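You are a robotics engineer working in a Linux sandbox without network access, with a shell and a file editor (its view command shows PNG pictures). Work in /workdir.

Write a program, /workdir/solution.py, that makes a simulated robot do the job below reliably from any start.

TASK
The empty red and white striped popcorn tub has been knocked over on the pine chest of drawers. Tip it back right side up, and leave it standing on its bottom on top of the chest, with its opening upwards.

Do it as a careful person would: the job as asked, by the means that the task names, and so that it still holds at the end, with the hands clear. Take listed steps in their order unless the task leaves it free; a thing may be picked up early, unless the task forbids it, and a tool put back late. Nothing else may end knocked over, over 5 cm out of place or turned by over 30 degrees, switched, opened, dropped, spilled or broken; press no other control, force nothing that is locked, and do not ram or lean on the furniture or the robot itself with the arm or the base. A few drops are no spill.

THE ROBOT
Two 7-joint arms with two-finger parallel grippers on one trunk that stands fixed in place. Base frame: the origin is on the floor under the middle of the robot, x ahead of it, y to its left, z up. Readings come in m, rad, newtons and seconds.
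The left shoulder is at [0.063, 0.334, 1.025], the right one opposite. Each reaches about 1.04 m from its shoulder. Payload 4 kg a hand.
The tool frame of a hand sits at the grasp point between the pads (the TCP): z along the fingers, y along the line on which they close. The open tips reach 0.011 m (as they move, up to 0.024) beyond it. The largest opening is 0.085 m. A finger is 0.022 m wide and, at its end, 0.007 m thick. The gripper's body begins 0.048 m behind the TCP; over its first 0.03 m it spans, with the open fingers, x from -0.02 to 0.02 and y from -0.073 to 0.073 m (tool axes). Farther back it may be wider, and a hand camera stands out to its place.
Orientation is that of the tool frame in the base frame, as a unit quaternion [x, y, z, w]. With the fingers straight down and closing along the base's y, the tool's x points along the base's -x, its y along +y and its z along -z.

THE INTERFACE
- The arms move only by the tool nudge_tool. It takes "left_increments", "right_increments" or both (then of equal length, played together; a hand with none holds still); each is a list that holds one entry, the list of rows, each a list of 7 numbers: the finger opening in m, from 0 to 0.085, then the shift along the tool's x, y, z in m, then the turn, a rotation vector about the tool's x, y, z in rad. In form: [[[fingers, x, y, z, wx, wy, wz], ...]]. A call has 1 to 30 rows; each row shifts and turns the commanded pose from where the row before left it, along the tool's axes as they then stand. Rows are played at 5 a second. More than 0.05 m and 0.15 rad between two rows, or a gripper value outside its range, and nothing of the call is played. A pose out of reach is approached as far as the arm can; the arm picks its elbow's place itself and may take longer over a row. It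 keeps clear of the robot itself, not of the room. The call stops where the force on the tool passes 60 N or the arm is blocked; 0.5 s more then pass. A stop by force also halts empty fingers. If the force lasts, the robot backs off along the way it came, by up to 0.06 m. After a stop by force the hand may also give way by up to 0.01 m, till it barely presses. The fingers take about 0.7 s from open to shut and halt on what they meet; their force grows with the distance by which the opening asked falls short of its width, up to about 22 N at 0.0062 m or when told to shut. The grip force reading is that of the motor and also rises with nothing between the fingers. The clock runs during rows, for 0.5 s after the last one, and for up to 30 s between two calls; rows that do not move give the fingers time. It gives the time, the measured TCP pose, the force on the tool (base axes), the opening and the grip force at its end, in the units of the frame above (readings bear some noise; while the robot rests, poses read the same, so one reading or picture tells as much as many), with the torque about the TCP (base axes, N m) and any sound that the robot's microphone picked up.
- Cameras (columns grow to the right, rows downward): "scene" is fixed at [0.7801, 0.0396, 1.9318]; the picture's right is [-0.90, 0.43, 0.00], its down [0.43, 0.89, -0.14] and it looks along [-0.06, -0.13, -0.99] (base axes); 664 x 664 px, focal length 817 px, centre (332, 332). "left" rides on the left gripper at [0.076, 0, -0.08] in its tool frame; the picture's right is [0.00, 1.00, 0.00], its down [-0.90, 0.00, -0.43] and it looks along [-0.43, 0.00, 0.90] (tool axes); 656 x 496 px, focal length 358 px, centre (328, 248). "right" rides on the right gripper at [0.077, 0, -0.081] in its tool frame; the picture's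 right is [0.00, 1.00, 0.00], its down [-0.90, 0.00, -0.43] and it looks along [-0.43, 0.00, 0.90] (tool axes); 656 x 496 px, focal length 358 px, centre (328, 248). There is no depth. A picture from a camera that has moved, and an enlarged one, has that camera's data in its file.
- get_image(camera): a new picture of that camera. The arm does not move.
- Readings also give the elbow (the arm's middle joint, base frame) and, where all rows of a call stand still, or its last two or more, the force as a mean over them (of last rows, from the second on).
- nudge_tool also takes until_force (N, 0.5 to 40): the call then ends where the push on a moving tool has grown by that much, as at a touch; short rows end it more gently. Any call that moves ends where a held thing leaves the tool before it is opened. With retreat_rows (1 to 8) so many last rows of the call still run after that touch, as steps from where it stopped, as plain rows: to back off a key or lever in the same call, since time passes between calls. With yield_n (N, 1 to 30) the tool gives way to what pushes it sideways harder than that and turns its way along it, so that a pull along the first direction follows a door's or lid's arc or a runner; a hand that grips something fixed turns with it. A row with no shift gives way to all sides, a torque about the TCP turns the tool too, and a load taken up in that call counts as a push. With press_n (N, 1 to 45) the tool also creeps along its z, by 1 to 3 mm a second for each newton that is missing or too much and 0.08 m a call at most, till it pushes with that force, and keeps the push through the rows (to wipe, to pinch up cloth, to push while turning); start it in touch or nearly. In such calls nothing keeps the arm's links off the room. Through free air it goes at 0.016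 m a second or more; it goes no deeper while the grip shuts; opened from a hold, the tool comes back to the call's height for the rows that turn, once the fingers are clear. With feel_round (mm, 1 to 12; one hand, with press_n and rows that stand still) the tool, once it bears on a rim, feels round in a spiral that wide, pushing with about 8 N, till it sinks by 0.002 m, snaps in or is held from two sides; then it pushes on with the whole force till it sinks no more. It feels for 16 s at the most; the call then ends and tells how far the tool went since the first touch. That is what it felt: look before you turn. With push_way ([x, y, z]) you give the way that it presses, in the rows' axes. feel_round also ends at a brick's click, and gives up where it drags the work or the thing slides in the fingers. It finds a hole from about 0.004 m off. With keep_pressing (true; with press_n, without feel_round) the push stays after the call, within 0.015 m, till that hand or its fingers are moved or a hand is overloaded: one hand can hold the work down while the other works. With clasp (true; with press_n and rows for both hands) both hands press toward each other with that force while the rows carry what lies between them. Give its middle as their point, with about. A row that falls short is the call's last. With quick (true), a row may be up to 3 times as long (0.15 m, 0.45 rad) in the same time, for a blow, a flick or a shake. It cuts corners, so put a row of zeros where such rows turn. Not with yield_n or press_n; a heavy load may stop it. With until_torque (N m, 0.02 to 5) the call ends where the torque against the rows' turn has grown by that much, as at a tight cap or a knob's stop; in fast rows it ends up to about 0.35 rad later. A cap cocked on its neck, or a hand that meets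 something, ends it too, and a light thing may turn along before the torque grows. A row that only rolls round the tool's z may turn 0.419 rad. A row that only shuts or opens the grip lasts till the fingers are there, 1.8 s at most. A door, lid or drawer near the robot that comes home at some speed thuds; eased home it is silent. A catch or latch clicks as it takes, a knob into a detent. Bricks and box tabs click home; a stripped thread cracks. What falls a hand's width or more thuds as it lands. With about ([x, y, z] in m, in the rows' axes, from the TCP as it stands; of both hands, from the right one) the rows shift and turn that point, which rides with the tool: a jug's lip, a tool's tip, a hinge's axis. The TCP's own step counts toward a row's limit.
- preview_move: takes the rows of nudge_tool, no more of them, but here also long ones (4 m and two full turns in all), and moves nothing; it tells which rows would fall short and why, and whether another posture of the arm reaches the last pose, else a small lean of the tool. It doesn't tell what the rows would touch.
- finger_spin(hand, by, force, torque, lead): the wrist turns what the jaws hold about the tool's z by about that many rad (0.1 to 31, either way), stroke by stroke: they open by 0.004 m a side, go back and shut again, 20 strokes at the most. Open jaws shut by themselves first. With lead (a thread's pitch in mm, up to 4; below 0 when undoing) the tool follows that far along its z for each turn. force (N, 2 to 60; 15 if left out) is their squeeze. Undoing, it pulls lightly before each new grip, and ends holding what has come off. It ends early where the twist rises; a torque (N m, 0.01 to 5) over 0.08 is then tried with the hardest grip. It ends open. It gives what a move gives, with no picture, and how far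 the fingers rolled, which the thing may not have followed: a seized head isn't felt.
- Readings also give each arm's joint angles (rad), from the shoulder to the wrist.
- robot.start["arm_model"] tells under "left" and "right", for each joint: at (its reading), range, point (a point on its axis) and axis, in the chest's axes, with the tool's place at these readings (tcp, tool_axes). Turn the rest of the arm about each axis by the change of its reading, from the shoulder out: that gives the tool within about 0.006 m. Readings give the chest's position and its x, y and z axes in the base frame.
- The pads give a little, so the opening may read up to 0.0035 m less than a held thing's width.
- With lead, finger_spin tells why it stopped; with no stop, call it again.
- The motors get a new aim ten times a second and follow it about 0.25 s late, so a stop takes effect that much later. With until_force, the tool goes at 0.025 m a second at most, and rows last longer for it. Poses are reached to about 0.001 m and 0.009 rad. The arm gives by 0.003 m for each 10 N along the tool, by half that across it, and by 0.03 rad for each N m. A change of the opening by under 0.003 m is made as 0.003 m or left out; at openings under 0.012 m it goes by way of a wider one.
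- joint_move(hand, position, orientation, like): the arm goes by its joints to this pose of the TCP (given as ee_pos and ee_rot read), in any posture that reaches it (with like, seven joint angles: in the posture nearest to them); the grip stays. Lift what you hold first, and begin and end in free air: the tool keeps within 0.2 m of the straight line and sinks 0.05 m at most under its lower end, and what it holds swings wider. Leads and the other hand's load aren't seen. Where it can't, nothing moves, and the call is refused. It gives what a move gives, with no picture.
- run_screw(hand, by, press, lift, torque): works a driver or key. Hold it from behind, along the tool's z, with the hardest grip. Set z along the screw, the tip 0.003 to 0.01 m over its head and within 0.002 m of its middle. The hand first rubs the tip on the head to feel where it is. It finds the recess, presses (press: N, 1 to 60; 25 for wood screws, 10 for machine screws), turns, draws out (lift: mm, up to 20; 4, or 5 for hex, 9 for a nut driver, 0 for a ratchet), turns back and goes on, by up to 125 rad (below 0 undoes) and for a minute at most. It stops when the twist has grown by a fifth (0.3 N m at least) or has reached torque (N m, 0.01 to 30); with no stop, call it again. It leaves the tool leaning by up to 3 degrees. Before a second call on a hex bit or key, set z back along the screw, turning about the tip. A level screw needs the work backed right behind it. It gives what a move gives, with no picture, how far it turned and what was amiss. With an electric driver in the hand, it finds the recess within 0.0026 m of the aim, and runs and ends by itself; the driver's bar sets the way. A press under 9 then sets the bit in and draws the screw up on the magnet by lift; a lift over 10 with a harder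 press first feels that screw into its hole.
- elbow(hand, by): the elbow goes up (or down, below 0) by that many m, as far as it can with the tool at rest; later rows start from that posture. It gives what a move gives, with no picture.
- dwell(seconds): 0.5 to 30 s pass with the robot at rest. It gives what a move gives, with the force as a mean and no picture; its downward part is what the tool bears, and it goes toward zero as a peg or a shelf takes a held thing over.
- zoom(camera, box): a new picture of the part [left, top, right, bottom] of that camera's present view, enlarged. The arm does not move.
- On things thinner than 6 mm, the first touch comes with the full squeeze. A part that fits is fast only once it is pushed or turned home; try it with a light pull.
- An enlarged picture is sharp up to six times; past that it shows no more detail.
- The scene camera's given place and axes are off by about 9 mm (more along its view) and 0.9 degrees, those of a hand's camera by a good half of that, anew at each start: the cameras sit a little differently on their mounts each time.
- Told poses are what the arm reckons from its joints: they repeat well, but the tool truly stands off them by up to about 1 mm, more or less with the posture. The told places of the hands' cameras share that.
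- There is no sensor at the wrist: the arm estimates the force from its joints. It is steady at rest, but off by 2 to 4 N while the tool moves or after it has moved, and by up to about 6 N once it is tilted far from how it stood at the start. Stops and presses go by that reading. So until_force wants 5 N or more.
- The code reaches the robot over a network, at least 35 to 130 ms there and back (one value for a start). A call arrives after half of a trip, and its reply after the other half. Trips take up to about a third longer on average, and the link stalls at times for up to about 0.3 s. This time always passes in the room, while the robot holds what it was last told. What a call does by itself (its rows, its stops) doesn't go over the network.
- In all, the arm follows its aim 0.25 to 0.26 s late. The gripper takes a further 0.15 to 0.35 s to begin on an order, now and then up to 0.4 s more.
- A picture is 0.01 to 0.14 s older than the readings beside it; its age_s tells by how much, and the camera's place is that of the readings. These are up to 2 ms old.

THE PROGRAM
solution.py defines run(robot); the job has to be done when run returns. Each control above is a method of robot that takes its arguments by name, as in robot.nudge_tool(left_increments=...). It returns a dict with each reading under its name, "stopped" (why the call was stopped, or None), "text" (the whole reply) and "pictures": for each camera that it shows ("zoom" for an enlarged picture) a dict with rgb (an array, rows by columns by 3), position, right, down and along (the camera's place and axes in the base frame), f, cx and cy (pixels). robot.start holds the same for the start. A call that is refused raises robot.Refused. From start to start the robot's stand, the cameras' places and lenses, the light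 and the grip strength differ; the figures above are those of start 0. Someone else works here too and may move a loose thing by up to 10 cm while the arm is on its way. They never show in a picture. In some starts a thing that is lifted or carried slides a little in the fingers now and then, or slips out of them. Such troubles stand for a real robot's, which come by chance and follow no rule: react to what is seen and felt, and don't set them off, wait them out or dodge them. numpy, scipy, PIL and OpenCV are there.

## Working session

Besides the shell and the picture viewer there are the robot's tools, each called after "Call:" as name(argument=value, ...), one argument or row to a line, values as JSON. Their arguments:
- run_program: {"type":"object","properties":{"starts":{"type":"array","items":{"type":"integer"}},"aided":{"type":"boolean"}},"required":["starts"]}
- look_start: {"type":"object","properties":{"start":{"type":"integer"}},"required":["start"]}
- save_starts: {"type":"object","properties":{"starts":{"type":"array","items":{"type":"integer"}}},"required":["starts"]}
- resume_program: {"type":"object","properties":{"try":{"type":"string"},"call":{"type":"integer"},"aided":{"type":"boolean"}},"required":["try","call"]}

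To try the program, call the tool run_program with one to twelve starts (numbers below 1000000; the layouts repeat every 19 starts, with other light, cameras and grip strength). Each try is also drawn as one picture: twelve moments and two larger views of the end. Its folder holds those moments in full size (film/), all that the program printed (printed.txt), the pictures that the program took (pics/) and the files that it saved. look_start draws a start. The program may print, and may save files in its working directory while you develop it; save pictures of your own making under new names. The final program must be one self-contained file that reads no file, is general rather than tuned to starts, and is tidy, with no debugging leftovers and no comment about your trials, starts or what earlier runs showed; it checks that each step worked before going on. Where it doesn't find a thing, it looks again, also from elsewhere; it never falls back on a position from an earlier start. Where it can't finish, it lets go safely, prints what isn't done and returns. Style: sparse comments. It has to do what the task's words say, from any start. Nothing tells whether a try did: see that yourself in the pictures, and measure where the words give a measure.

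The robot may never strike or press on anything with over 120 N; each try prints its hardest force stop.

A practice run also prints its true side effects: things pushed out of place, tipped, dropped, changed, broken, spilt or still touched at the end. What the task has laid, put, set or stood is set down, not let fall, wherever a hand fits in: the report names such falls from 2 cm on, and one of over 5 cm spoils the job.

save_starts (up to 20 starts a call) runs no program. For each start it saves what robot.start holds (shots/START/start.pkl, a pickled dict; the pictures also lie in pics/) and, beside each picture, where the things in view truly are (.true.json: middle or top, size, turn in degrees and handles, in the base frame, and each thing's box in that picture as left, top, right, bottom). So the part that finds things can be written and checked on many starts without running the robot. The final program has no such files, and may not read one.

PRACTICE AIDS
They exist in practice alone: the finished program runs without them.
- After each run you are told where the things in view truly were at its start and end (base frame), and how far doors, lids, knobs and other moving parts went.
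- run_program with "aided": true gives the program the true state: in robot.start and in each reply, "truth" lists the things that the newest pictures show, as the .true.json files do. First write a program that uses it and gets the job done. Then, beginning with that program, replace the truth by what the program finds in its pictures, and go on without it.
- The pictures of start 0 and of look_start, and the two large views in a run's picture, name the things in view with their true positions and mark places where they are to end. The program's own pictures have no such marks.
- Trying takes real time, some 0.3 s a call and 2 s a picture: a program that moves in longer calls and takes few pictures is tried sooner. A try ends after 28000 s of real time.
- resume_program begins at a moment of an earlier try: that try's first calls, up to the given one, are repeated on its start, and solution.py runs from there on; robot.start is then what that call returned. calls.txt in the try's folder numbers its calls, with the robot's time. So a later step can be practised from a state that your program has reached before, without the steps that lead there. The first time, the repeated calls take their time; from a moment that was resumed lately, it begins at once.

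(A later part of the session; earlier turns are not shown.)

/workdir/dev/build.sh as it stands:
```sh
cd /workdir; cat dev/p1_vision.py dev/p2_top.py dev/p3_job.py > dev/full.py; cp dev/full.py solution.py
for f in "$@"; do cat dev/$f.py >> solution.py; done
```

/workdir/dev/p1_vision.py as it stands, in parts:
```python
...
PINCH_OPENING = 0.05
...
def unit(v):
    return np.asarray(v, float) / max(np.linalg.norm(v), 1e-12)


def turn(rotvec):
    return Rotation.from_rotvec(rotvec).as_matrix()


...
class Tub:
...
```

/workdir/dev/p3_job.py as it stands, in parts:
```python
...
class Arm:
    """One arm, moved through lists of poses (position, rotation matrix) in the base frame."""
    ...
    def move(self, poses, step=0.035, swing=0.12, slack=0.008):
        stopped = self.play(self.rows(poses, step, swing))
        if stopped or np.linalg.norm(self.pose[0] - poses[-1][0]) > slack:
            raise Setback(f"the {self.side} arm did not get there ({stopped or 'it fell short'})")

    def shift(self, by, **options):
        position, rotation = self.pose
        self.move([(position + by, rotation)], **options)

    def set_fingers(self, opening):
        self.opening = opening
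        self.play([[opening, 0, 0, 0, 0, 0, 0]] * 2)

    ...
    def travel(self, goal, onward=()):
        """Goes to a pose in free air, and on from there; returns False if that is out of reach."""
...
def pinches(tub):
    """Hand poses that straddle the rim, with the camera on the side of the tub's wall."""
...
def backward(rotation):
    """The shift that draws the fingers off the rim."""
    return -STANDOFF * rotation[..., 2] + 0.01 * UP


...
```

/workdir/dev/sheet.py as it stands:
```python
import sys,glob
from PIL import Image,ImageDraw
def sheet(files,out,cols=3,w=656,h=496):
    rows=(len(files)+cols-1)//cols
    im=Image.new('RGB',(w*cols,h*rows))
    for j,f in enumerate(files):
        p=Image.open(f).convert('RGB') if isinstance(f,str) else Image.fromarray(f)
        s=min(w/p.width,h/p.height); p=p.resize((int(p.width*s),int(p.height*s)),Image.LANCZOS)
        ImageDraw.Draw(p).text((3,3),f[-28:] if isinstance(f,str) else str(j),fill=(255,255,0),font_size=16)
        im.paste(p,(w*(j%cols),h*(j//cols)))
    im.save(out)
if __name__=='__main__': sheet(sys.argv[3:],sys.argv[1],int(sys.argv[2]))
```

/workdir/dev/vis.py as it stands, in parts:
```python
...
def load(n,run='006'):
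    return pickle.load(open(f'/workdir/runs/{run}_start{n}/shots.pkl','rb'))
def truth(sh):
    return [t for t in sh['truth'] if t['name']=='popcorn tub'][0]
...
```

Call:
run_program(
  starts=[0,2,3,4,6,7],
  aided=true,
)

```text
start 0: the program ran to its end; ended at 75 s after 73 calls; force stops 0; side effects: none; picture: runs/012_start0/film.png
truly, at the start (base frame, m): popcorn tub middle [0.87, -0.127, 0.769], turned -90.0 degrees; pine chest top top [0.872, -0.012, 0.697], turned -90.0 degrees
truly, at the end (base frame, m): popcorn tub middle [0.871, -0.219, 0.765], turned -79.0 degrees; pine chest top top [0.872, -0.012, 0.697], turned -90.0 degrees; tealight middle [0.805, -0.13, 0.705], turned -90.0 degrees; kitchen roll middle [0.87, 0.015, 0.812], turned -90.0 degrees; lamp pull chain middle [0.868, 0.135, 0.954], slid to -0.0 (shut 0.0, open 0.02); maraca middle [0.834, -0.564, 0.999], turned -81.0 degrees; tealight middle [0.935, -0.13, 0.705], turned -90.0 degrees; table lamp middle [0.872, 0.153, 0.935], turned -90.0 degrees; table lamp shade middle [0.872, 0.17, 1.117], turned to -0.0 degrees (shut 0.0, open 360.0); ceramic cactus ornament middle [0.835, -0.521, 0.71], turned -90.0 degrees
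truly, parts that move: lamp pull chain slides from 0 (shut) to 20 (open) mm: -0 at the start, -0 to -0 on the way, -0 at the end; table lamp shade turns from 0 (shut) to 360 (open) degrees: -0 at the start, -0 to -0 on the way, -0 at the end; top chest drawer slides from 0 (shut) to 190 (open) mm: 0 at the start, 0 to 0 on the way, 0 at the end
harness slip at row 16 0.0 0.0
Setback: the right arm did not get there (harness slip)
The tub stands upright on the chest.

start 2: the program ran to its end; ended at 78 s after 73 calls; force stops 0; side effects: none; picture: runs/012_start2/film.png
truly, at the start (base frame, m): popcorn tub middle [0.92, -0.077, 0.769], turned -90.0 degrees; pine chest top top [0.922, 0.038, 0.697], turned -90.0 degrees
truly, at the end (base frame, m): popcorn tub middle [0.916, -0.169, 0.765], turned -82.0 degrees; pine chest top top [0.922, 0.038, 0.697], turned -90.0 degrees; tealight middle [0.855, -0.08, 0.705], turned -90.0 degrees; kitchen roll middle [0.92, 0.065, 0.812], turned -90.0 degrees; lamp pull chain middle [0.918, 0.185, 0.954], slid to -0.0 (shut 0.0, open 0.02); maraca middle [0.884, -0.514, 0.999], turned -81.0 degrees; tealight middle [0.985, -0.08, 0.705], turned -90.0 degrees; table lamp middle [0.922, 0.203, 0.935], turned -90.0 degrees; table lamp shade middle [0.922, 0.219, 1.117], turned to -0.0 degrees (shut 0.0, open 360.0); ceramic cactus ornament middle [0.885, -0.471, 0.71], turned -90.0 degrees
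truly, parts that move: table lamp shade turns from 0 (shut) to 360 (open) degrees: -0 at the start, -0 to -0 on the way, -0 at the end; top chest drawer slides from 0 (shut) to 190 (open) mm: 0 at the start, 0 to 0 on the way, 0 at the end; lamp pull chain slides from 0 (shut) to 20 (open) mm: -0 at the start, -0 to -0 on the way, -0 at the end
harness slip at row 19 0.0 0.0
Setback: the right arm did not get there (harness slip)
The tub stands upright on the chest.

start 3: the program ran to its end; ended at 78 s after 73 calls; force stops 0; side effects: none; picture: runs/012_start3/film.png
truly, at the start (base frame, m): popcorn tub middle [0.87, -0.127, 0.769], turned -90.0 degrees
truly, at the end (base frame, m): popcorn tub middle [0.866, -0.219, 0.765], turned -71.0 degrees; pine chest top top [0.871, -0.012, 0.697], turned -90.0 degrees; tealight middle [0.805, -0.13, 0.705], turned -90.0 degrees; kitchen roll middle [0.87, 0.015, 0.812], turned -90.0 degrees; maraca middle [0.834, -0.564, 0.999], turned -81.0 degrees; lamp pull chain middle [0.868, 0.135, 0.954], slid to -0.0 (shut 0.0, open 0.02); tealight middle [0.935, -0.13, 0.705], turned -90.0 degrees; table lamp middle [0.872, 0.153, 0.935], turned -90.0 degrees; ceramic cactus ornament middle [0.835, -0.521, 0.71], turned -90.0 degrees; table lamp shade middle [0.872, 0.169, 1.117], turned to -0.0 degrees (shut 0.0, open 360.0)
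truly, parts that move: lamp pull chain slides from 0 (shut) to 20 (open) mm: -0 at the start, -0 to -0 on the way, -0 at the end; table lamp shade turns from 0 (shut) to 360 (open) degrees: -0 at the start, -0 to -0 on the way, -0 at the end; top chest drawer slides from 0 (shut) to 190 (open) mm: 0 at the start, 0 to 0 on the way, 0 at the end
harness slip at row 19 0.02 0.0
Setback: the right arm did not get there (harness slip)
The tub stands upright on the chest.

start 4: the program ran to its end; ended at 61 s after 48 calls; force stops 0; side effects: none; picture: runs/012_start4/film.png
truly, at the start (base frame, m): popcorn tub middle [0.87, -0.027, 0.769], turned -90.0 degrees; pine chest top top [0.872, 0.088, 0.697], turned -90.0 degrees
truly, at the end (base frame, m): popcorn tub middle [0.85, -0.111, 0.765], turned -81.0 degrees; pine chest top top [0.872, 0.088, 0.697], turned -90.0 degrees; maraca middle [0.834, -0.464, 0.999], turned -81.0 degrees; tealight middle [0.805, -0.03, 0.705], turned -90.0 degrees; kitchen roll middle [0.87, 0.115, 0.812], turned -90.0 degrees; ceramic cactus ornament middle [0.835, -0.421, 0.71], turned -90.0 degrees; lamp pull chain middle [0.868, 0.235, 0.954], slid to -0.0 (shut 0.0, open 0.02); drinking straw middle [0.821, -0.561, 0.763], turned -90.0 degrees; tall glass middle [0.812, -0.56, 0.75], turned -90.0 degrees; table lamp middle [0.872, 0.253, 0.935], turned -90.0 degrees; tealight middle [0.935, -0.03, 0.705], turned -90.0 degrees; table lamp shade middle [0.872, 0.269, 1.117], turned to -0.0 degrees (shut 0.0, open 360.0)
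truly, parts that move: table lamp shade turns from 0 (shut) to 360 (open) degrees: -0 at the start, -0 to -0 on the way, -0 at the end; lamp pull chain slides from 0 (shut) to 20 (open) mm: -0 at the start, -0 to -0 on the way, -0 at the end; top chest drawer slides from 0 (shut) to 190 (open) mm: 0 at the start, 0 to 0 on the way, 0 at the end
harness slip at row 23 0.02 0.0
Setback: the right arm did not get there (harness slip)
The tub stands upright on the chest.

start 6: the program ran to its end; ended at 73 s after 68 calls; force stops 0; side effects: none; picture: runs/012_start6/film.png
truly, at the start (base frame, m): popcorn tub middle [0.87, -0.127, 0.769], turned -90.0 degrees
truly, at the end (base frame, m): popcorn tub middle [0.876, -0.21, 0.765], turned -77.0 degrees; pine chest top top [0.871, -0.012, 0.697], turned -90.0 degrees; maraca middle [0.834, -0.564, 0.999], turned -81.0 degrees; tealight middle [0.805, -0.13, 0.705], turned -90.0 degrees; kitchen roll middle [0.87, 0.015, 0.812], turned -90.0 degrees; ceramic cactus ornament middle [0.835, -0.521, 0.71], turned -90.0 degrees; table lamp middle [0.872, 0.153, 0.935], turned -90.0 degrees; tealight middle [0.935, -0.13, 0.705], turned -90.0 degrees; table lamp shade middle [0.872, 0.169, 1.117], turned to -0.0 degrees (shut 0.0, open 360.0); drinking straw middle [0.821, -0.661, 0.763], turned -90.0 degrees; tall glass middle [0.812, -0.66, 0.75], turned -90.0 degrees
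truly, parts that move: lamp pull chain slides from 0 (shut) to 20 (open) mm: -0 at the start, -0 to -0 on the way, -0 at the end; table lamp shade turns from 0 (shut) to 360 (open) degrees: -0 at the start, -0 to -0 on the way, -0 at the end; top chest drawer slides from 0 (shut) to 190 (open) mm: 0 at the start, 0 to 0 on the way, 0 at the end
harness slip at row 10 0.02 0.0
Setback: the right arm did not get there (harness slip)
The tub stands upright on the chest.

start 7: the program ran to its end; ended at 84 s after 75 calls; force stops 0; side effects: none; picture: runs/012_start7/film.png
truly, at the start (base frame, m): popcorn tub middle [0.87, -0.027, 0.769], turned -90.0 degrees; pine chest top top [0.872, 0.088, 0.697], turned -90.0 degrees
truly, at the end (base frame, m): popcorn tub middle [0.871, -0.119, 0.765], turned -86.0 degrees; pine chest top top [0.872, 0.088, 0.697], turned -90.0 degrees; tealight middle [0.802, -0.031, 0.705], turned -92.0 degrees; kitchen roll middle [0.87, 0.115, 0.812], turned -90.0 degrees; lamp pull chain middle [0.868, 0.235, 0.954], slid to -0.0 (shut 0.0, open 0.02); tealight middle [0.935, -0.03, 0.705], turned -90.0 degrees; maraca middle [0.834, -0.464, 0.999], turned -81.0 degrees; table lamp middle [0.872, 0.253, 0.935], turned -90.0 degrees; table lamp shade middle [0.872, 0.27, 1.117], turned to -0.0 degrees (shut 0.0, open 360.0)
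truly, parts that move: lamp pull chain slides from 0 (shut) to 20 (open) mm: -0 at the start, -0 to -0 on the way, -0 at the end; table lamp shade turns from 0 (shut) to 360 (open) degrees: -0 at the start, -0 to -0 on the way, -0 at the end; top chest drawer slides from 0 (shut) to 190 (open) mm: 0 at the start, 0 to 0 on the way, 0 at the end
harness slip at row 3 0.02 0.0063
Setback: the right arm did not get there (harness slip)
The tub stands upright on the chest.
```

```bash
cd /workdir && cat > dev/show.sh <<'E'
r=$1; shift; for n in "$@"; do echo "== $n"; grep -v '^  ' runs/${r}_start$n/log.txt | grep -E 'ERR|RAISED|^track|^confirm' | sed -E 's/cpu [0-9.]+ //; s/ax=\[[^]]*\] //; s/ +/ /g' | cut -c1-150; done
E
sh dev/show.sh 012 4 6; grep -h nudge runs/012_start6/log.txt | cut -c1-170 | head -12; grep -h preview runs/012_start*/log.txt | grep -v 'every row' | cut -c1-250 | head
```

```text
== 4
find #3 c=[ 0.8643 -0.0254 0.7825] tilt=83.2 low=0.7103 ERR [-5.7 1.6 13.5] 0.2
track #10 c=[ 0.8659 -0.0268 0.7751] tilt=83.3 low=0.7028 r0.00 l0.00 s0.00 ERR [-4.1 0.2 6.1] 0.3
confirm #16 c=[ 0.8664 -0.0286 0.7742] tilt=83.3 low=0.7020 r0.00 l0.00 s0.00 r0.00 ERR [-3.6 -1.6 5.2] 0.3
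confirm #22 c=[ 0.8689 -0.0279 0.7698] tilt=83.0 low=0.6979 top=0.7020 r0.00 l0.00 s0.00 r0.00 r0.00 ERR [-1.1 -0.9 0.8] 0.0 place=[ 0.85 -0.133]
track #26 c=[ 0.8694 -0.0266 0.7695] tilt=83.1 low=0.6975 top=0.6979 r0.00 l0.00 s0.00 ERR [-0.6 0.4 0.5] 0.1 place=[ 0.854 -0.125]
track #32 c=[ 0.8616 -0.07 0.8148] tilt=40.5 low=0.7221 top=0.6979 r0.00 l0.00 s0.00 ERR [-1.4 1. -0.2] 0.5 place=[ 0.854 -0.125]
tip_up RAISED Setback('the right arm did not get there (harness slip)')
set_down RAISED Setback('the right arm did not get there (harness slip)')
track #45 c=[ 0.8481 -0.1123 0.7667] tilt=0.6 low=0.6985 top=0.6979 r0.00 l0.00 ERR [-1.9 -1.3 1.7] 0.6 place=[ 0.866 -0.121]
== 6
find #3 c=[ 0.8655 -0.1178 0.7767] tilt=84.1 low=0.7034 ERR [-4.5 9.2 7.7] 1.1
track #10 c=[ 0.8679 -0.1231 0.7706] tilt=83.7 low=0.6979 r0.00 l0.00 s0.00 ERR [-2.1 3.9 1.6] 0.7
confirm #16 c=[ 0.8693 -0.1275 0.7706] tilt=83.5 low=0.6981 r0.00 l0.00 s0.00 r0.00 ERR [-0.7 -0.5 1.6] 0.5
confirm #22 c=[ 0.8702 -0.1276 0.7704] tilt=83.4 low=0.6980 top=0.6981 r0.00 l0.00 s0.00 r0.00 r0.00 ERR [ 0.2 -0.6 1.4] 0.4 place=[ 0.865 -0.232]
track #26 c=[ 0.8706 -0.1271 0.7704] tilt=83.6 low=0.6978 top=0.6980 r0.00 l0.00 s0.00 ERR [ 0.6 -0.1 1.4] 0.6 place=[ 0.853 -0.224]
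tip_up RAISED Setback('the right arm did not get there (harness slip)')
set_down RAISED Setback('the right arm did not get there (harness slip)')
track #40 c=[ 0.8627 -0.1148 0.7785] tilt=12.0 low=0.6993 top=0.6980 r0.00 l0.00 ERR [-2.3 -0.8 2.5] 0.0 place=[ 0.873 -0.212]
confirm #45 c=[ 0.8643 -0.1144 0.7787] tilt=12.1 low=0.6993 top=0.6980 r0.00 l0.00 r0.00 ERR [-0.7 -0.4 2.7] 0.1 place=[ 0.873 -0.212]
track #49 c=[ 0.863 -0.1139 0.7784] tilt=12.0 low=0.6991 top=0.6980 r0.00 l0.00 ERR [-2. 0.1 2.4] 0.0 place=[ 0.873 -0.212]
track #55 c=[ 0.8748 -0.212 0.7903] tilt=1.8 low=0.7208 top=0.6980 r0.00 l0.00 ERR [-1.2 -0. 1.3] -0.2 place=[ 0.869 -0.22 ]
track #60 c=[ 0.8757 -0.2122 0.7685] tilt=2.0 low=0.6988 top=0.6980 r0.00 l0.00 ERR [-0.3 -0.2 1.5] 0.0 place=[ 0.869 -0.22 ]
track #65 c=[ 0.8757 -0.2099 0.7668] tilt=0.1 low=0.6992 top=0.6980 r0.00 l0.00 ERR [-0.3 0.1 1.8] 0.1 place=[ 0.869 -0.22 ]
  #5 nudge left 9 t=5.8 p=[0.5813, 0.006, 0.9478] F=[0.8, 0.7, 0.2] w=0.0851 g=0.0 q=[0.372, 0.48, -0.272, 1.899, 1.326, 0.157, 1.836] stop= 
  #7 nudge right 10 t=8.4 p=[0.6667, -0.2443, 0.9365] F=[-0.1, -1.7, 1.7] w=0.0851 g=0.1 q=[-0.538, 0.691, -0.897, 1.754, 0.904, 0.414, 2.735] stop= 
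  #12 nudge right 30 t=15.8 p=[0.6591, -0.1966, 0.9934] F=[0.9, -0.9, 0.8] w=0.0851 g=0.0 q=[0.382, 0.485, 0.162, 1.496, 0.052, 0.738, -0.293] stop= 
  #13 nudge right 4 t=17.9 p=[0.7793, -0.1981, 0.9631] F=[-0.2, -0.5, 0.6] w=0.0851 g=0.1 q=[0.276, 0.782, 0.126, 1.051, -0.003, 0.876, -0.211] stop= 
  #18 nudge right 30 t=26.3 p=[0.7128, -0.2636, 0.8762] F=[3.6, -0.1, 1.2] w=0.0504 g=0.1 q=[-0.717, 1.47, -0.597, 1.564, 1.545, -1.169, 2.016] stop= 
  #19 nudge right 2 t=27.4 p=[0.7533, -0.2634, 0.8275] F=[2.4, -0.9, 2.0] w=0.0504 g=0.1 q=[-0.639, 1.587, -0.571, 1.328, 1.581, -1.19, 1.915] stop= 
  #23 nudge right 10 t=31.3 p=[0.8322, -0.1756, 0.843] F=[4.3, -1.5, 1.5] w=0.0499 g=0.0 q=[-0.428, 1.62, -0.656, 1.114, 1.484, -1.061, 1.85] stop= 
  #27 nudge right 2 t=33.6 p=[0.8322, -0.176, 0.8433] F=[4.3, -1.6, 1.5] w=0.0077 g=25.8 q=[-0.428, 1.618, -0.656, 1.115, 1.484, -1.059, 1.852] stop= 
  #29 nudge right 11 t=40.5 p=[0.8121, -0.1764, 0.9053] F=[1.7, -1.2, 1.3] w=0.0 g=18.8 q=[-0.401, 1.115, -0.531, 1.443, 1.445, -0.618, 2.033] stop=harness slip 
  #30 nudge right 2 t=42.0 p=[0.8117, -0.1761, 0.9046] F=[1.5, -1.2, 0.8] w=0.04 g=0.0 q=[-0.401, 1.115, -0.531, 1.445, 1.443, -0.618, 2.037] stop= 
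  #31 nudge right 8 t=44.2 p=[0.7326, -0.2598, 0.949] F=[2.2, -1.0, 0.8] w=0.04 g=0.0 q=[-0.616, 0.941, -0.511, 1.688, 1.529, -0.747, 2.021] stop= 
  #32 nudge right 3 t=45.3 p=[0.6573, -0.2598, 0.9491] F=[2.4, -0.9, 0.5] w=0.04 g=0.0 q=[-0.723, 0.869, -0.545, 1.944, 1.41, -0.784, 2.241] stop= 
```

View /workdir/runs/012_start6/film.png

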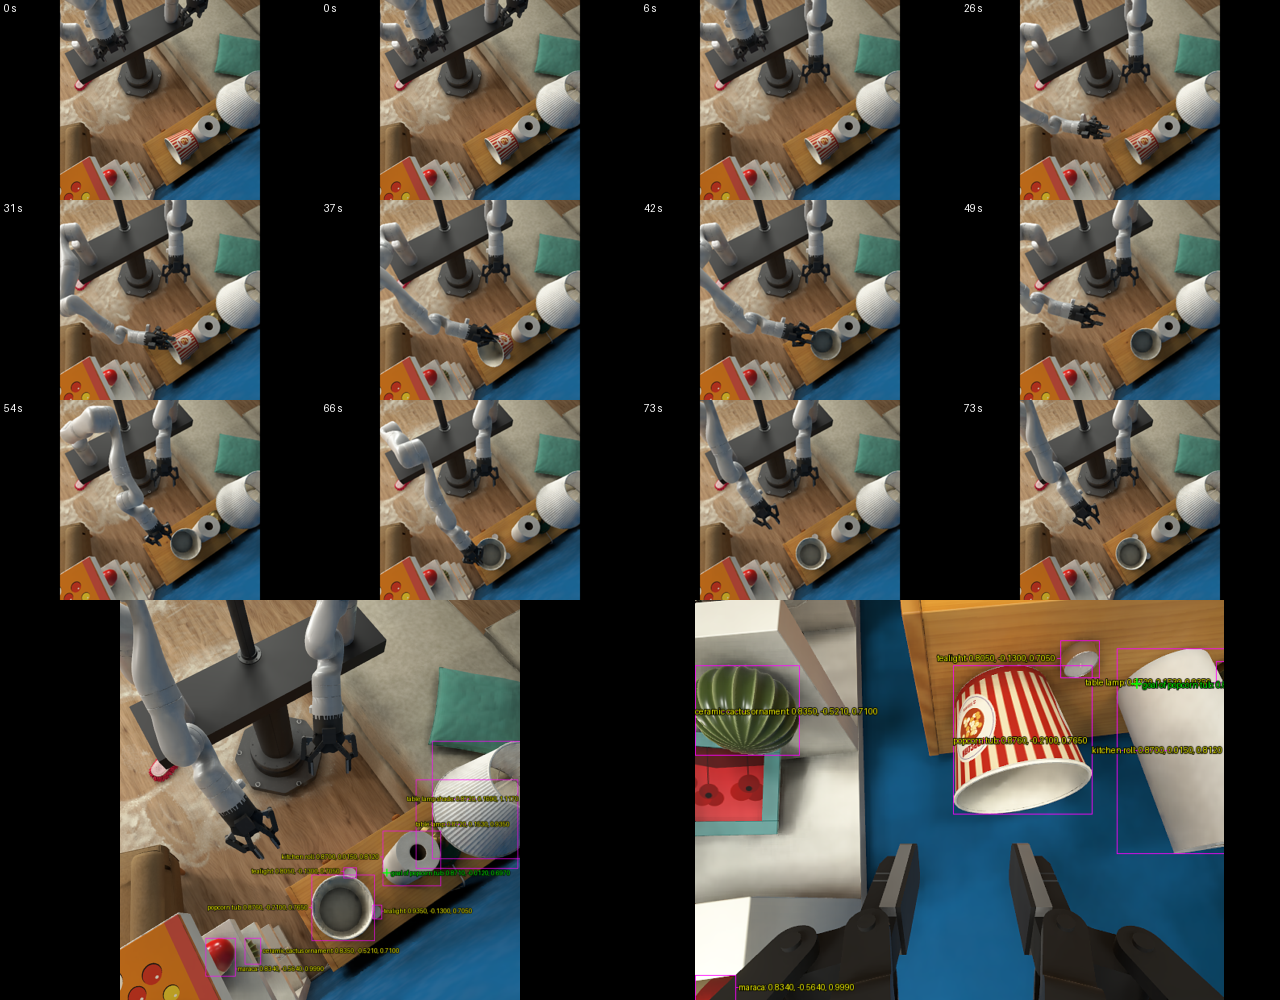

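```bash
cd /workdir && cat > dev/moved.py <<'E'


class _Moved:
    def __init__(s): s.done=False
    def __call__(s,spy,k,kw):
        if s.done or k!='nudge_tool' or 'right_increments' not in kw or kw['right_increments'][0][0][0]!=PINCH_OPENING: return
        s.done=True
        rng=np.random.default_rng(int(spy.start['pictures']['scene']['rgb'].sum())+1)
        dx,dy,yaw=[(0,-0.03,0),(0,-0.06,0.1),(0,-0.1,0),(0.035,-0.093,0.3),(-0.035,-0.093,-0.3),(0.02,-0.095,-0.5),(-0.02,-0.095,0.5),(0,-0.008,0)][int(rng.integers(8))]
        arm=Arm(spy._r,'right',dict(spy.state)); home=arm.pose; q0=arm.readings['right_joint angles']
        c=np.array(spy.truth[0]['centre']); tub=Tub(c,unit([0,-0.9934,0.115]))
        grip=min(((p,a) for p,a in pinches(tub) if p[1][0,2]>0),key=lambda x:x[1])[0]
        ready=(grip[0]+backward(grip[1]),grip[1]); arm.opening=0.05
        up=(ready[0]+[-0.1,0,0.1],grip[1])
        arm.travel(up,[ready]); arm.move([grip],step=0.015); arm.set_fingers(0)
        R=turn([0,0,yaw]); new=(c+[dx,dy,0]+R@(grip[0]-c),R@grip[1])
        arm.move([(grip[0]+[0,-0.005,0.022],grip[1]),(new[0]+[0,0,0.022],new[1])],step=0.015,swing=0.06); arm.move([(new[0]+[0,0,0.0005],new[1])],step=0.004)
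        arm.set_fingers(0.03); arm.shift(-0.045*new[1][:,2],step=0.01); arm.shift(np.array([-0.15,0.03,0.08]))
        arm.move([up]); arm.opening=0.085; arm.travel((home[0]-[0.12,0,-0.03],home[1]),[home])
        t=[x for x in spy._r.get_image(camera='right')['truth'] if x['name']=='popcorn tub']
        print('harness moved',dx,dy,yaw,np.round(np.array(t[0]['centre'])-c,3) if t else None)
_HOOK=_Moved()
E
sh dev/build.sh log moved
```

```text
(no output)
```

Call:
run_program(
  starts=[0,1,2,3,4,5,6,7],
  aided=true,
)

```text
start 0: the program ran to its end; ended at 83 s after 73 calls; force stops 0; side effects: none; picture: runs/013_start0/film.png
truly, at the start (base frame, m): popcorn tub middle [0.87, -0.127, 0.769], turned -90.0 degrees; pine chest top top [0.872, -0.012, 0.697], turned -90.0 degrees
truly, at the end (base frame, m): popcorn tub middle [0.876, -0.227, 0.769], turned -156.0 degrees; pine chest top top [0.872, -0.012, 0.697], turned -90.0 degrees; maraca middle [0.834, -0.564, 0.999], turned -81.0 degrees; tealight middle [0.805, -0.13, 0.705], turned -90.0 degrees; kitchen roll middle [0.87, 0.015, 0.812], turned -90.0 degrees; ceramic cactus ornament middle [0.835, -0.521, 0.71], turned -90.0 degrees; lamp pull chain middle [0.868, 0.135, 0.954], slid to -0.0 (shut 0.0, open 0.02); maraca middle [0.912, -0.667, 0.999], turned -88.0 degrees; drinking straw middle [0.821, -0.661, 0.763], turned -90.0 degrees; tall glass middle [0.812, -0.66, 0.75], turned -90.0 degrees; table lamp middle [0.872, 0.153, 0.935], turned -90.0 degrees; tealight middle [0.935, -0.13, 0.705], turned -90.0 degrees; table lamp shade middle [0.872, 0.17, 1.117], turned to -0.0 degrees (shut 0.0, open 360.0); top chest drawer middle [0.822, -0.012, 0.563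], slid to 0.0 (shut 0.0, open 0.19)
truly, parts that move: lamp pull chain slides from 0 (shut) to 20 (open) mm: -0 at the start, -0 to -0 on the way, -0 at the end; table lamp shade turns from 0 (shut) to 360 (open) degrees: -0 at the start, -0 to -0 on the way, -0 at the end; top chest drawer slides from 0 (shut) to 190 (open) mm: 0 at the start, 0 to 0 on the way, 0 at the end
harness moved 0 -0.1 0 [ 0.006 -0.1    0.   ]
Setback: the tub was moved
Setback: the rim cannot be reached
Setback: the rim cannot be reached
Setback: the rim cannot be reached
Setback: the rim cannot be reached
Not done: the tub does not stand upright on the chest (the rim cannot be reached).

start 1: the program ran to its end; ended at 85 s after 73 calls; force stops 0; side effects: none; picture: runs/013_start1/film.png
truly, at the start (base frame, m): popcorn tub middle [0.87, -0.027, 0.769], turned -90.0 degrees; pine chest top top [0.872, 0.088, 0.697], turned -90.0 degrees
truly, at the end (base frame, m): popcorn tub middle [0.96, -0.114, 0.769], turned -175.0 degrees; pine chest top top [0.872, 0.088, 0.697], turned -90.0 degrees; maraca middle [0.834, -0.464, 0.999], turned -81.0 degrees; kitchen roll middle [0.87, 0.115, 0.812], turned -90.0 degrees; tealight middle [0.805, -0.028, 0.705], turned -88.0 degrees; ceramic cactus ornament middle [0.835, -0.421, 0.71], turned -90.0 degrees; lamp pull chain middle [0.868, 0.235, 0.954], slid to -0.0 (shut 0.0, open 0.02); drinking straw middle [0.821, -0.561, 0.763], turned -90.0 degrees; table lamp middle [0.872, 0.253, 0.935], turned -90.0 degrees; tall glass middle [0.812, -0.56, 0.75], turned -90.0 degrees; table lamp shade middle [0.872, 0.27, 1.117], turned to -0.0 degrees (shut 0.0, open 360.0); tealight middle [0.935, -0.03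, 0.705], turned -90.0 degrees
truly, parts that move: lamp pull chain slides from 0 (shut) to 20 (open) mm: -0 at the start, -0 to -0 on the way, -0 at the end; table lamp shade turns from 0 (shut) to 360 (open) degrees: -0 at the start, -0 to -0 on the way, -0 at the end; top chest drawer slides from 0 (shut) to 190 (open) mm: 0 at the start, 0 to 0 on the way, 0 at the end
harness moved -0.035 -0.093 -0.3 [-0.044 -0.094 -0.001]
Setback: the tub was moved
Setback: the rim cannot be reached
Setback: the rim cannot be reached
Setback: the rim cannot be reached
Setback: the rim cannot be reached
Not done: the tub does not stand upright on the chest (the rim cannot be reached).

start 2: the program ran to its end; ended at 98 s after 75 calls; force stops 0; side effects: none; picture: runs/013_start2/film.png
truly, at the start (base frame, m): popcorn tub middle [0.92, -0.077, 0.769], turned -90.0 degrees; pine chest top top [0.922, 0.038, 0.697], turned -90.0 degrees
truly, at the end (base frame, m): popcorn tub middle [0.923, -0.171, 0.765], turned -126.0 degrees; pine chest top top [0.922, 0.038, 0.697], turned -90.0 degrees; tealight middle [0.855, -0.08, 0.705], turned -90.0 degrees; kitchen roll middle [0.92, 0.065, 0.812], turned -90.0 degrees; lamp pull chain middle [0.918, 0.185, 0.954], slid to -0.0 (shut 0.0, open 0.02); table lamp middle [0.922, 0.203, 0.935], turned -90.0 degrees; tealight middle [0.985, -0.08, 0.705], turned -90.0 degrees; table lamp shade middle [0.922, 0.219, 1.117], turned to -0.0 degrees (shut 0.0, open 360.0); maraca middle [0.884, -0.514, 0.999], turned -81.0 degrees; top chest drawer middle [0.872, 0.038, 0.563], slid to 0.0 (shut 0.0, open 0.19)
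truly, parts that move: table lamp shade turns from 0 (shut) to 360 (open) degrees: -0 at the start, -0 to -0 on the way, -0 at the end; top chest drawer slides from 0 (shut) to 190 (open) mm: 0 at the start, 0 to 0 on the way, 0 at the end; lamp pull chain slides from 0 (shut) to 20 (open) mm: -0 at the start, -0 to -0 on the way, -0 at the end
harness moved 0 -0.06 0.1 [-0.001 -0.067  0.   ]
Setback: the tub was moved
The tub stands upright on the chest.

start 3: the program ran to its end; ended at 84 s after 73 calls; force stops 0; side effects: none; picture: runs/013_start3/film.png
truly, at the start (base frame, m): popcorn tub middle [0.87, -0.127, 0.769], turned -90.0 degrees
truly, at the end (base frame, m): popcorn tub middle [0.92, -0.212, 0.769], turned -173.0 degrees; pine chest top top [0.871, -0.012, 0.697], turned -90.0 degrees; maraca middle [0.834, -0.564, 0.999], turned -81.0 degrees; kitchen roll middle [0.87, 0.015, 0.812], turned -90.0 degrees; tealight middle [0.805, -0.13, 0.705], turned -90.0 degrees; ceramic cactus ornament middle [0.835, -0.521, 0.71], turned -90.0 degrees; lamp pull chain middle [0.868, 0.135, 0.954], slid to -0.0 (shut 0.0, open 0.02); maraca middle [0.912, -0.667, 0.999], turned -88.0 degrees; table lamp middle [0.872, 0.153, 0.935], turned -90.0 degrees; drinking straw middle [0.821, -0.661, 0.763], turned -90.0 degrees; tall glass middle [0.812, -0.66, 0.75], turned -90.0 degrees; table lamp shade middle [0.872, 0.169, 1.117], turned to -0.0 degrees (shut 0.0, open 360.0); tealight middle [0.935, -0.13, 0.705], turned -90.0 degrees
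truly, parts that move: lamp pull chain slides from 0 (shut) to 20 (open) mm: -0 at the start, -0 to -0 on the way, -0 at the end; table lamp shade turns from 0 (shut) to 360 (open) degrees: -0 at the start, -0 to -0 on the way, -0 at the end; top chest drawer slides from 0 (shut) to 190 (open) mm: 0 at the start, 0 to 0 on the way, 0 at the end
harness moved -0.035 -0.093 -0.3 [-0.036 -0.093 -0.001]
Setback: the tub was moved
Setback: the rim cannot be reached
Setback: the rim cannot be reached
Setback: the rim cannot be reached
Setback: the rim cannot be reached
Not done: the tub does not stand upright on the chest (the rim cannot be reached).

start 4: the program ran to its end; ended at 100 s after 75 calls; force stops 0; side effects: none; picture: runs/013_start4/film.png
truly, at the start (base frame, m): popcorn tub middle [0.87, -0.027, 0.769], turned -90.0 degrees; pine chest top top [0.872, 0.088, 0.697], turned -90.0 degrees
truly, at the end (base frame, m): popcorn tub middle [0.869, -0.123, 0.765], turned -96.0 degrees; pine chest top top [0.872, 0.088, 0.697], turned -90.0 degrees; tealight middle [0.805, -0.03, 0.705], turned -90.0 degrees; kitchen roll middle [0.87, 0.115, 0.812], turned -90.0 degrees; lamp pull chain middle [0.868, 0.235, 0.954], slid to -0.0 (shut 0.0, open 0.02); table lamp middle [0.872, 0.253, 0.935], turned -90.0 degrees; tealight middle [0.935, -0.03, 0.705], turned -90.0 degrees; table lamp shade middle [0.872, 0.269, 1.117], turned to -0.0 degrees (shut 0.0, open 360.0); maraca middle [0.834, -0.464, 0.999], turned -81.0 degrees; top chest drawer middle [0.822, 0.088, 0.563], slid to 0.0 (shut 0.0, open 0.19)
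truly, parts that move: table lamp shade turns from 0 (shut) to 360 (open) degrees: -0 at the start, -0 to -0 on the way, -0 at the end; lamp pull chain slides from 0 (shut) to 20 (open) mm: -0 at the start, -0 to -0 on the way, -0 at the end; top chest drawer slides from 0 (shut) to 190 (open) mm: 0 at the start, 0 to 0 on the way, 0 at the end
harness moved -0.035 -0.093 -0.3 [-0.034 -0.094  0.   ]
Setback: the tub was moved
The tub stands upright on the chest.

start 5: the program ran to its end; ended at 93 s after 75 calls; force stops 0; side effects: none; picture: runs/013_start5/film.png
truly, at the start (base frame, m): popcorn tub middle [0.92, -0.077, 0.769], turned -90.0 degrees
truly, at the end (base frame, m): popcorn tub middle [0.886, -0.166, 0.765], turned -19.0 degrees; pine chest top top [0.922, 0.038, 0.697], turned -90.0 degrees; tealight middle [0.864, -0.059, 0.705], turned -83.0 degrees; kitchen roll middle [0.92, 0.065, 0.812], turned -90.0 degrees; lamp pull chain middle [0.918, 0.185, 0.954], slid to -0.0 (shut 0.0, open 0.02); table lamp middle [0.922, 0.203, 0.935], turned -90.0 degrees; tealight middle [0.985, -0.08, 0.705], turned -90.0 degrees; table lamp shade middle [0.922, 0.219, 1.117], turned to -0.0 degrees (shut 0.0, open 360.0); maraca middle [0.884, -0.514, 0.999], turned -81.0 degrees; top chest drawer middle [0.872, 0.038, 0.563], slid to 0.0 (shut 0.0, open 0.19)
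truly, parts that move: lamp pull chain slides from 0 (shut) to 20 (open) mm: -0 at the start, -0 to -0 on the way, -0 at the end; table lamp shade turns from 0 (shut) to 360 (open) degrees: -0 at the start, -0 to -0 on the way, -0 at the end; top chest drawer slides from 0 (shut) to 190 (open) mm: 0 at the start, 0 to 0 on the way, 0 at the end
harness moved 0 -0.1 0 [-0.121 -0.074 -0.002]
Setback: the tub was moved
The tub stands upright on the chest.

start 6: the program ran to its end; ended at 97 s after 111 calls; force stops 0; side effects: none; picture: runs/013_start6/film.png
truly, at the start (base frame, m): popcorn tub middle [0.87, -0.127, 0.769], turned -90.0 degrees
truly, at the end (base frame, m): popcorn tub middle [0.657, -0.019, 0.071], turned 172.0 degrees; pine chest top top [0.871, -0.012, 0.697], turned -90.0 degrees; table lamp shade middle [0.872, 0.169, 1.117], turned to -0.0 degrees (shut 0.0, open 360.0); lamp pull chain middle [0.868, 0.135, 0.954], slid to -0.0 (shut 0.0, open 0.02); tealight middle [0.805, -0.13, 0.705], turned -90.0 degrees; kitchen roll middle [0.87, 0.015, 0.812], turned -90.0 degrees
truly, parts that move: lamp pull chain slides from 0 (shut) to 20 (open) mm: -0 at the start, -0 to -0 on the way, -0 at the end; table lamp shade turns from 0 (shut) to 360 (open) degrees: -0 at the start, -0 to -0 on the way, -0 at the end; top chest drawer slides from 0 (shut) to 190 (open) mm: 0 at the start, 0 to 0 on the way, 0 at the end
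Setback: the right arm did not get there (stopped in row 9 (right hand): the arm was blocked (forearm on something outside); the commanded pose is now the measured one)
While withdrawing: the right arm did not get there (stopped in row 2 (right hand): the arm was blocked (forearm on something outside); the commanded pose is now the measured one)
Setback: the tub cannot be made out
Setback: the tub was not found
Setback: the tub was not found
Setback: the tub was not found
Not done: the tub does not stand upright on the chest (the tub was not found).

start 7: the program ran to its end; ended at 93 s after 75 calls; force stops 0; side effects: none; picture: runs/013_start7/film.png
truly, at the start (base frame, m): popcorn tub middle [0.87, -0.027, 0.769], turned -90.0 degrees; pine chest top top [0.872, 0.088, 0.697], turned -90.0 degrees
truly, at the end (base frame, m): popcorn tub middle [0.867, -0.117, 0.765], turned -101.0 degrees; pine chest top top [0.872, 0.088, 0.697], turned -90.0 degrees; tealight middle [0.805, -0.03, 0.705], turned -90.0 degrees; kitchen roll middle [0.87, 0.115, 0.812], turned -90.0 degrees; lamp pull chain middle [0.868, 0.235, 0.954], slid to -0.0 (shut 0.0, open 0.02); table lamp middle [0.872, 0.253, 0.935], turned -90.0 degrees; tealight middle [0.935, -0.03, 0.705], turned -90.0 degrees; table lamp shade middle [0.872, 0.27, 1.117], turned to -0.0 degrees (shut 0.0, open 360.0); maraca middle [0.834, -0.464, 0.999], turned -81.0 degrees; top chest drawer middle [0.822, 0.088, 0.563], slid to 0.0 (shut 0.0, open 0.19)
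truly, parts that move: lamp pull chain slides from 0 (shut) to 20 (open) mm: -0 at the start, -0 to -0 on the way, -0 at the end; table lamp shade turns from 0 (shut) to 360 (open) degrees: -0 at the start, -0 to -0 on the way, -0 at the end; top chest drawer slides from 0 (shut) to 190 (open) mm: 0 at the start, 0 to 0 on the way, 0 at the end
harness moved 0 -0.008 0 [-0.001 -0.017  0.   ]
Setback: the tub was moved
The tub stands upright on the chest.
```

```bash
cd /workdir && sed -n 15,32p runs/013_start6/calls.txt | cut -c1-220; grep -n nudge runs/013_start6/log.txt | cut -c1-260 | head -8; ls runs/013_start6/film
```

```text
15 17.3 s get_image
16 17.4 s zoom
17 18.4 s preview_move
18 18.4 s preview_move
19 25.1 s nudge_tool
20 27.4 s nudge_tool
21 29.0 s nudge_tool
22 32.0 s nudge_tool
23 33.8 s nudge_tool
24 35.4 s dwell
25 35.4 s preview_move
26 36.2 s nudge_tool
27 36.2 s preview_move
28 39.9 s nudge_tool
29 40.0 s get_image
30 40.1 s get_image
31 40.1 s zoom
32 40.9 s nudge_tool
3:  #5 nudge left 9 t=5.7 p=[0.5818, 0.0072, 0.948] F=[1.2, 0.5, -0.1] w=0.0851 g=0.0 q=[0.372, 0.478, -0.269, 1.902, 1.36, 0.154, 1.803] stop= 
5:  #7 nudge right 10 t=8.5 p=[0.6669, -0.2454, 0.9354] F=[-0.3, -2.1, 1.0] w=0.0851 g=0.1 q=[-0.539, 0.693, -0.895, 1.756, 0.904, 0.407, 2.733] stop= 
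8:  #12 nudge right 30 t=15.9 p=[0.6583, -0.1953, 0.9941] F=[0.5, -0.9, 0.6] w=0.0851 g=0.0 q=[0.386, 0.482, 0.161, 1.501, 0.058, 0.731, -0.293] stop= 
9:  #13 nudge right 4 t=17.2 p=[0.7786, -0.1958, 0.9644] F=[-1.0, -0.7, 1.0] w=0.0851 g=0.0 q=[0.281, 0.782, 0.127, 1.047, 0.002, 0.881, -0.211] stop= 
15:  #19 nudge right 4 t=33.8 p=[0.8525, -0.228, 0.8703] F=[1.4, -0.7, 0.9] w=0.0499 g=0.2 q=[-0.414, 1.426, -0.497, 0.81, 2.04, -1.049, 0.696] stop=stopped in row 2 (right hand): the arm was blocked (forearm  ['the right forearm leant on something, up to 57 N
19:  #22 nudge left 1 t=36.2 p=[0.5807, -0.0017, 0.9403] F=[-0.6, -0.6, -0.5] w=0.0851 g=0.0 q=[0.548, 0.482, -0.061, 1.909, 1.491, 0.08, 1.607] stop= ['hardest press of base, trunk or arm so far: 57 N', 'stops so far: 2']
21:  #24 nudge right 12 t=39.9 p=[0.6668, -0.2546, 0.9282] F=[0.5, -2.4, 1.1] w=0.0851 g=0.0 q=[-0.07, 0.52, -0.11, 1.803, 2.471, -0.283, 0.983] stop= ['heard: thud', 'hardest press of base, trunk or arm so far: 57 N', 'stops so far: 2']
23:  #28 nudge right 1 t=40.9 p=[0.6525, -0.2549, 0.9476] F=[0.6, -1.5, 1.3] w=0.0851 g=0.0 q=[-0.049, 0.459, -0.079, 1.827, 2.484, -0.321, 0.956] stop= ['hardest press of base, trunk or arm so far: 57 N', 'stops so far: 2']
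00_0s.png
01_6s.png
02_25s.png
03_40s.png
04_48s.png
05_52s.png
06_61s.png
07_70s.png
08_76s.png
09_83s.png
10_93s.png
11_97s.png
```

View /workdir/runs/013_start6/film.png

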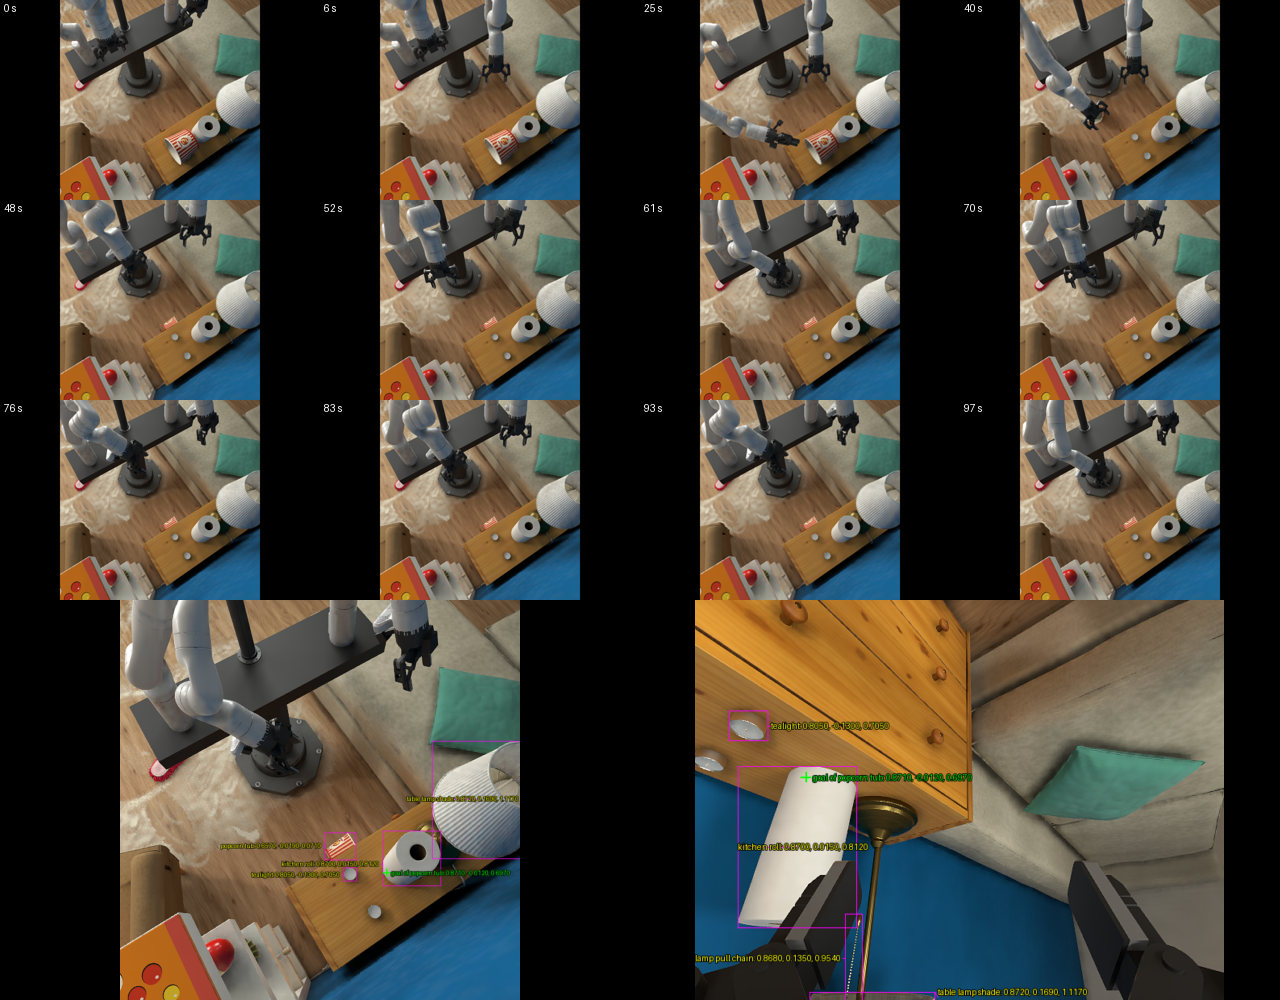

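```bash
cd /workdir && python3 - <<'E'
import pickle,glob,numpy as np
seen={}
for d in ('013_start0','012_start6','013_start6'):
    for s in pickle.load(open(f'runs/{d}/shots.pkl','rb')):
        for t in s['truth'] or []:
            seen[(t['name'],tuple(np.round(t.get('centre',t.get('top',[0])),1)))]=t
for k,t in seen.items():
    if t['name']!='popcorn tub': print({a:b for a,b in t.items() if a not in('box','boxes','handles')})
st=pickle.load(open('shots/0/start.pkl','rb')); m=st['arm_model']['right']
for k,v in m.items(): print(k,np.round(v,3).tolist())
E
python3 - <<'E'
import sys,pickle;sys.path.insert(0,'/workdir/dev')
from sheet import sheet
S=pickle.load(open('/workdir/runs/013_start0/shots.pkl','rb'))
print([(s['n'],s['cam']) for s in S][:16])
sheet([S[i]['pic']['rgb'] for i in (0,1,3,4)],'/workdir/v/s.png',2,820,664)
E
```

```text
{'name': 'pine chest top', 'top': [0.871, -0.012, 0.697], 'size': [0.56, 0.25], 'yaw': -90.0}
{'name': 'tealight', 'centre': [0.805, -0.13, 0.705], 'size': [0.038, 0.038, 0.017], 'yaw': -90.0, 'tilt': 0, 'foot_top_z': [0.697, 0.714]}
{'name': 'lamp pull chain', 'centre': [0.868, 0.135, 0.954], 'moves': 'slides', 'axis': [0.0, 0.0, -1.0], 'now': -0.0, 'shut_open': [0.0, 0.02]}
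{'name': 'kitchen roll', 'centre': [0.87, 0.015, 0.812], 'size': [0.112, 0.112, 0.23], 'yaw': -90.0, 'tilt': 0, 'foot_top_z': [0.697, 0.927]}
{'name': 'maraca', 'centre': [0.834, -0.564, 0.999], 'size': [0.201, 0.07, 0.067], 'yaw': -81.0, 'tilt': 10, 'foot_top_z': [0.949, 1.049]}
{'name': 'table lamp', 'centre': [0.872, 0.153, 0.935], 'size': [0.152, 0.152, 0.475], 'yaw': -90.0, 'tilt': 0, 'foot_top_z': [0.697, 1.172]}
{'name': 'table lamp shade', 'centre': [0.872, 0.169, 1.117], 'moves': 'turns', 'axis': [0.0, -0.01, 1.0], 'pivot': [0.872, 0.171, 1.024], 'now': -0.0, 'shut_open': [0.0, 360.0]}
{'name': 'ceramic cactus ornament', 'centre': [0.835, -0.521, 0.71], 'size': [0.1, 0.1, 0.086], 'yaw': -90.0, 'tilt': 0, 'foot_top_z': [0.667, 0.753]}
{'name': 'top chest drawer', 'centre': [0.822, -0.012, 0.563], 'moves': 'slides', 'axis': [-1.0, 0.0, 0.0], 'now': 0.0, 'shut_open': [0.0, 0.19]}
{'name': 'tealight', 'centre': [0.935, -0.13, 0.705], 'size': [0.038, 0.038, 0.017], 'yaw': -90.0, 'tilt': 0, 'foot_top_z': [0.697, 0.714]}
{'name': 'maraca', 'centre': [0.912, -0.667, 0.999], 'size': [0.201, 0.07, 0.067], 'yaw': -88.0, 'tilt': 10, 'foot_top_z': [0.948, 1.049]}
{'name': 'drinking straw', 'centre': [0.821, -0.661, 0.763], 'size': [0.007, 0.007, 0.18], 'yaw': -90.0, 'tilt': 22, 'foot_top_z': [0.678, 0.847]}
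{'name': 'tall glass', 'centre': [0.812, -0.66, 0.75], 'size': [0.089, 0.087, 0.166], 'yaw': -90.0, 'tilt': 0, 'foot_top_z': [0.667, 0.833]}
{'name': 'picture frame', 'centre': [0.947, -0.655, 0.74], 'size': [0.19, 0.081, 0.147], 'yaw': -114.0, 'tilt': 0, 'foot_top_z': [0.667, 0.814]}
at [-0.615, 0.319, -1.288, 1.421, 0.306, 1.626, 2.501]
range [[-3.054, 3.054], [-2.199, 2.199], [-3.054, 3.054], [0.035, 2.531], [-3.054, 3.054], [-2.042, 2.042], [-3.054, 3.054]]
point [[0.06, -0.33, -0.128], [0.057, -0.334, 0.0], [0.107, -0.378, 0.2], [0.157, -0.411, 0.402], [0.32, -0.282, 0.415], [0.405, -0.218, 0.421], [0.405, -0.218, 0.253]]
axis [[0.0, 0.0, 1.0], [0.577, 0.817, 0.0], [-0.256, 0.181, -0.95], [-0.584, 0.754, 0.301], [-0.8, -0.597, -0.055], [-0.598, 0.801, 0.0], [-0.0, -0.0, 1.0]]
[(1, 'scene'), (2, 'right'), (3, 'left'), (8, 'right'), (9, 'left'), (10, 'scene'), (14, 'right'), (15, 'left'), (16, 'scene'), (20, 'right'), (21, 'left'), (22, 'scene'), (29, 'right'), (30, 'left'), (31, 'scene'), (38, 'right')]Traceback (most recent call last):
  File "<stdin>", line 10, in <module>
    return _wrapfunc(a, 'round', decimals=decimals, out=out)
    return _wrapit(obj, method, *args, **kwds)
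    result = getattr(arr, method)(*args, **kwds)
numpy._core._exceptions._UFuncOutputCastingError: Cannot cast ufunc 'multiply' output from dtype('float64') to dtype('bool') with casting rule 'same_kind'
```

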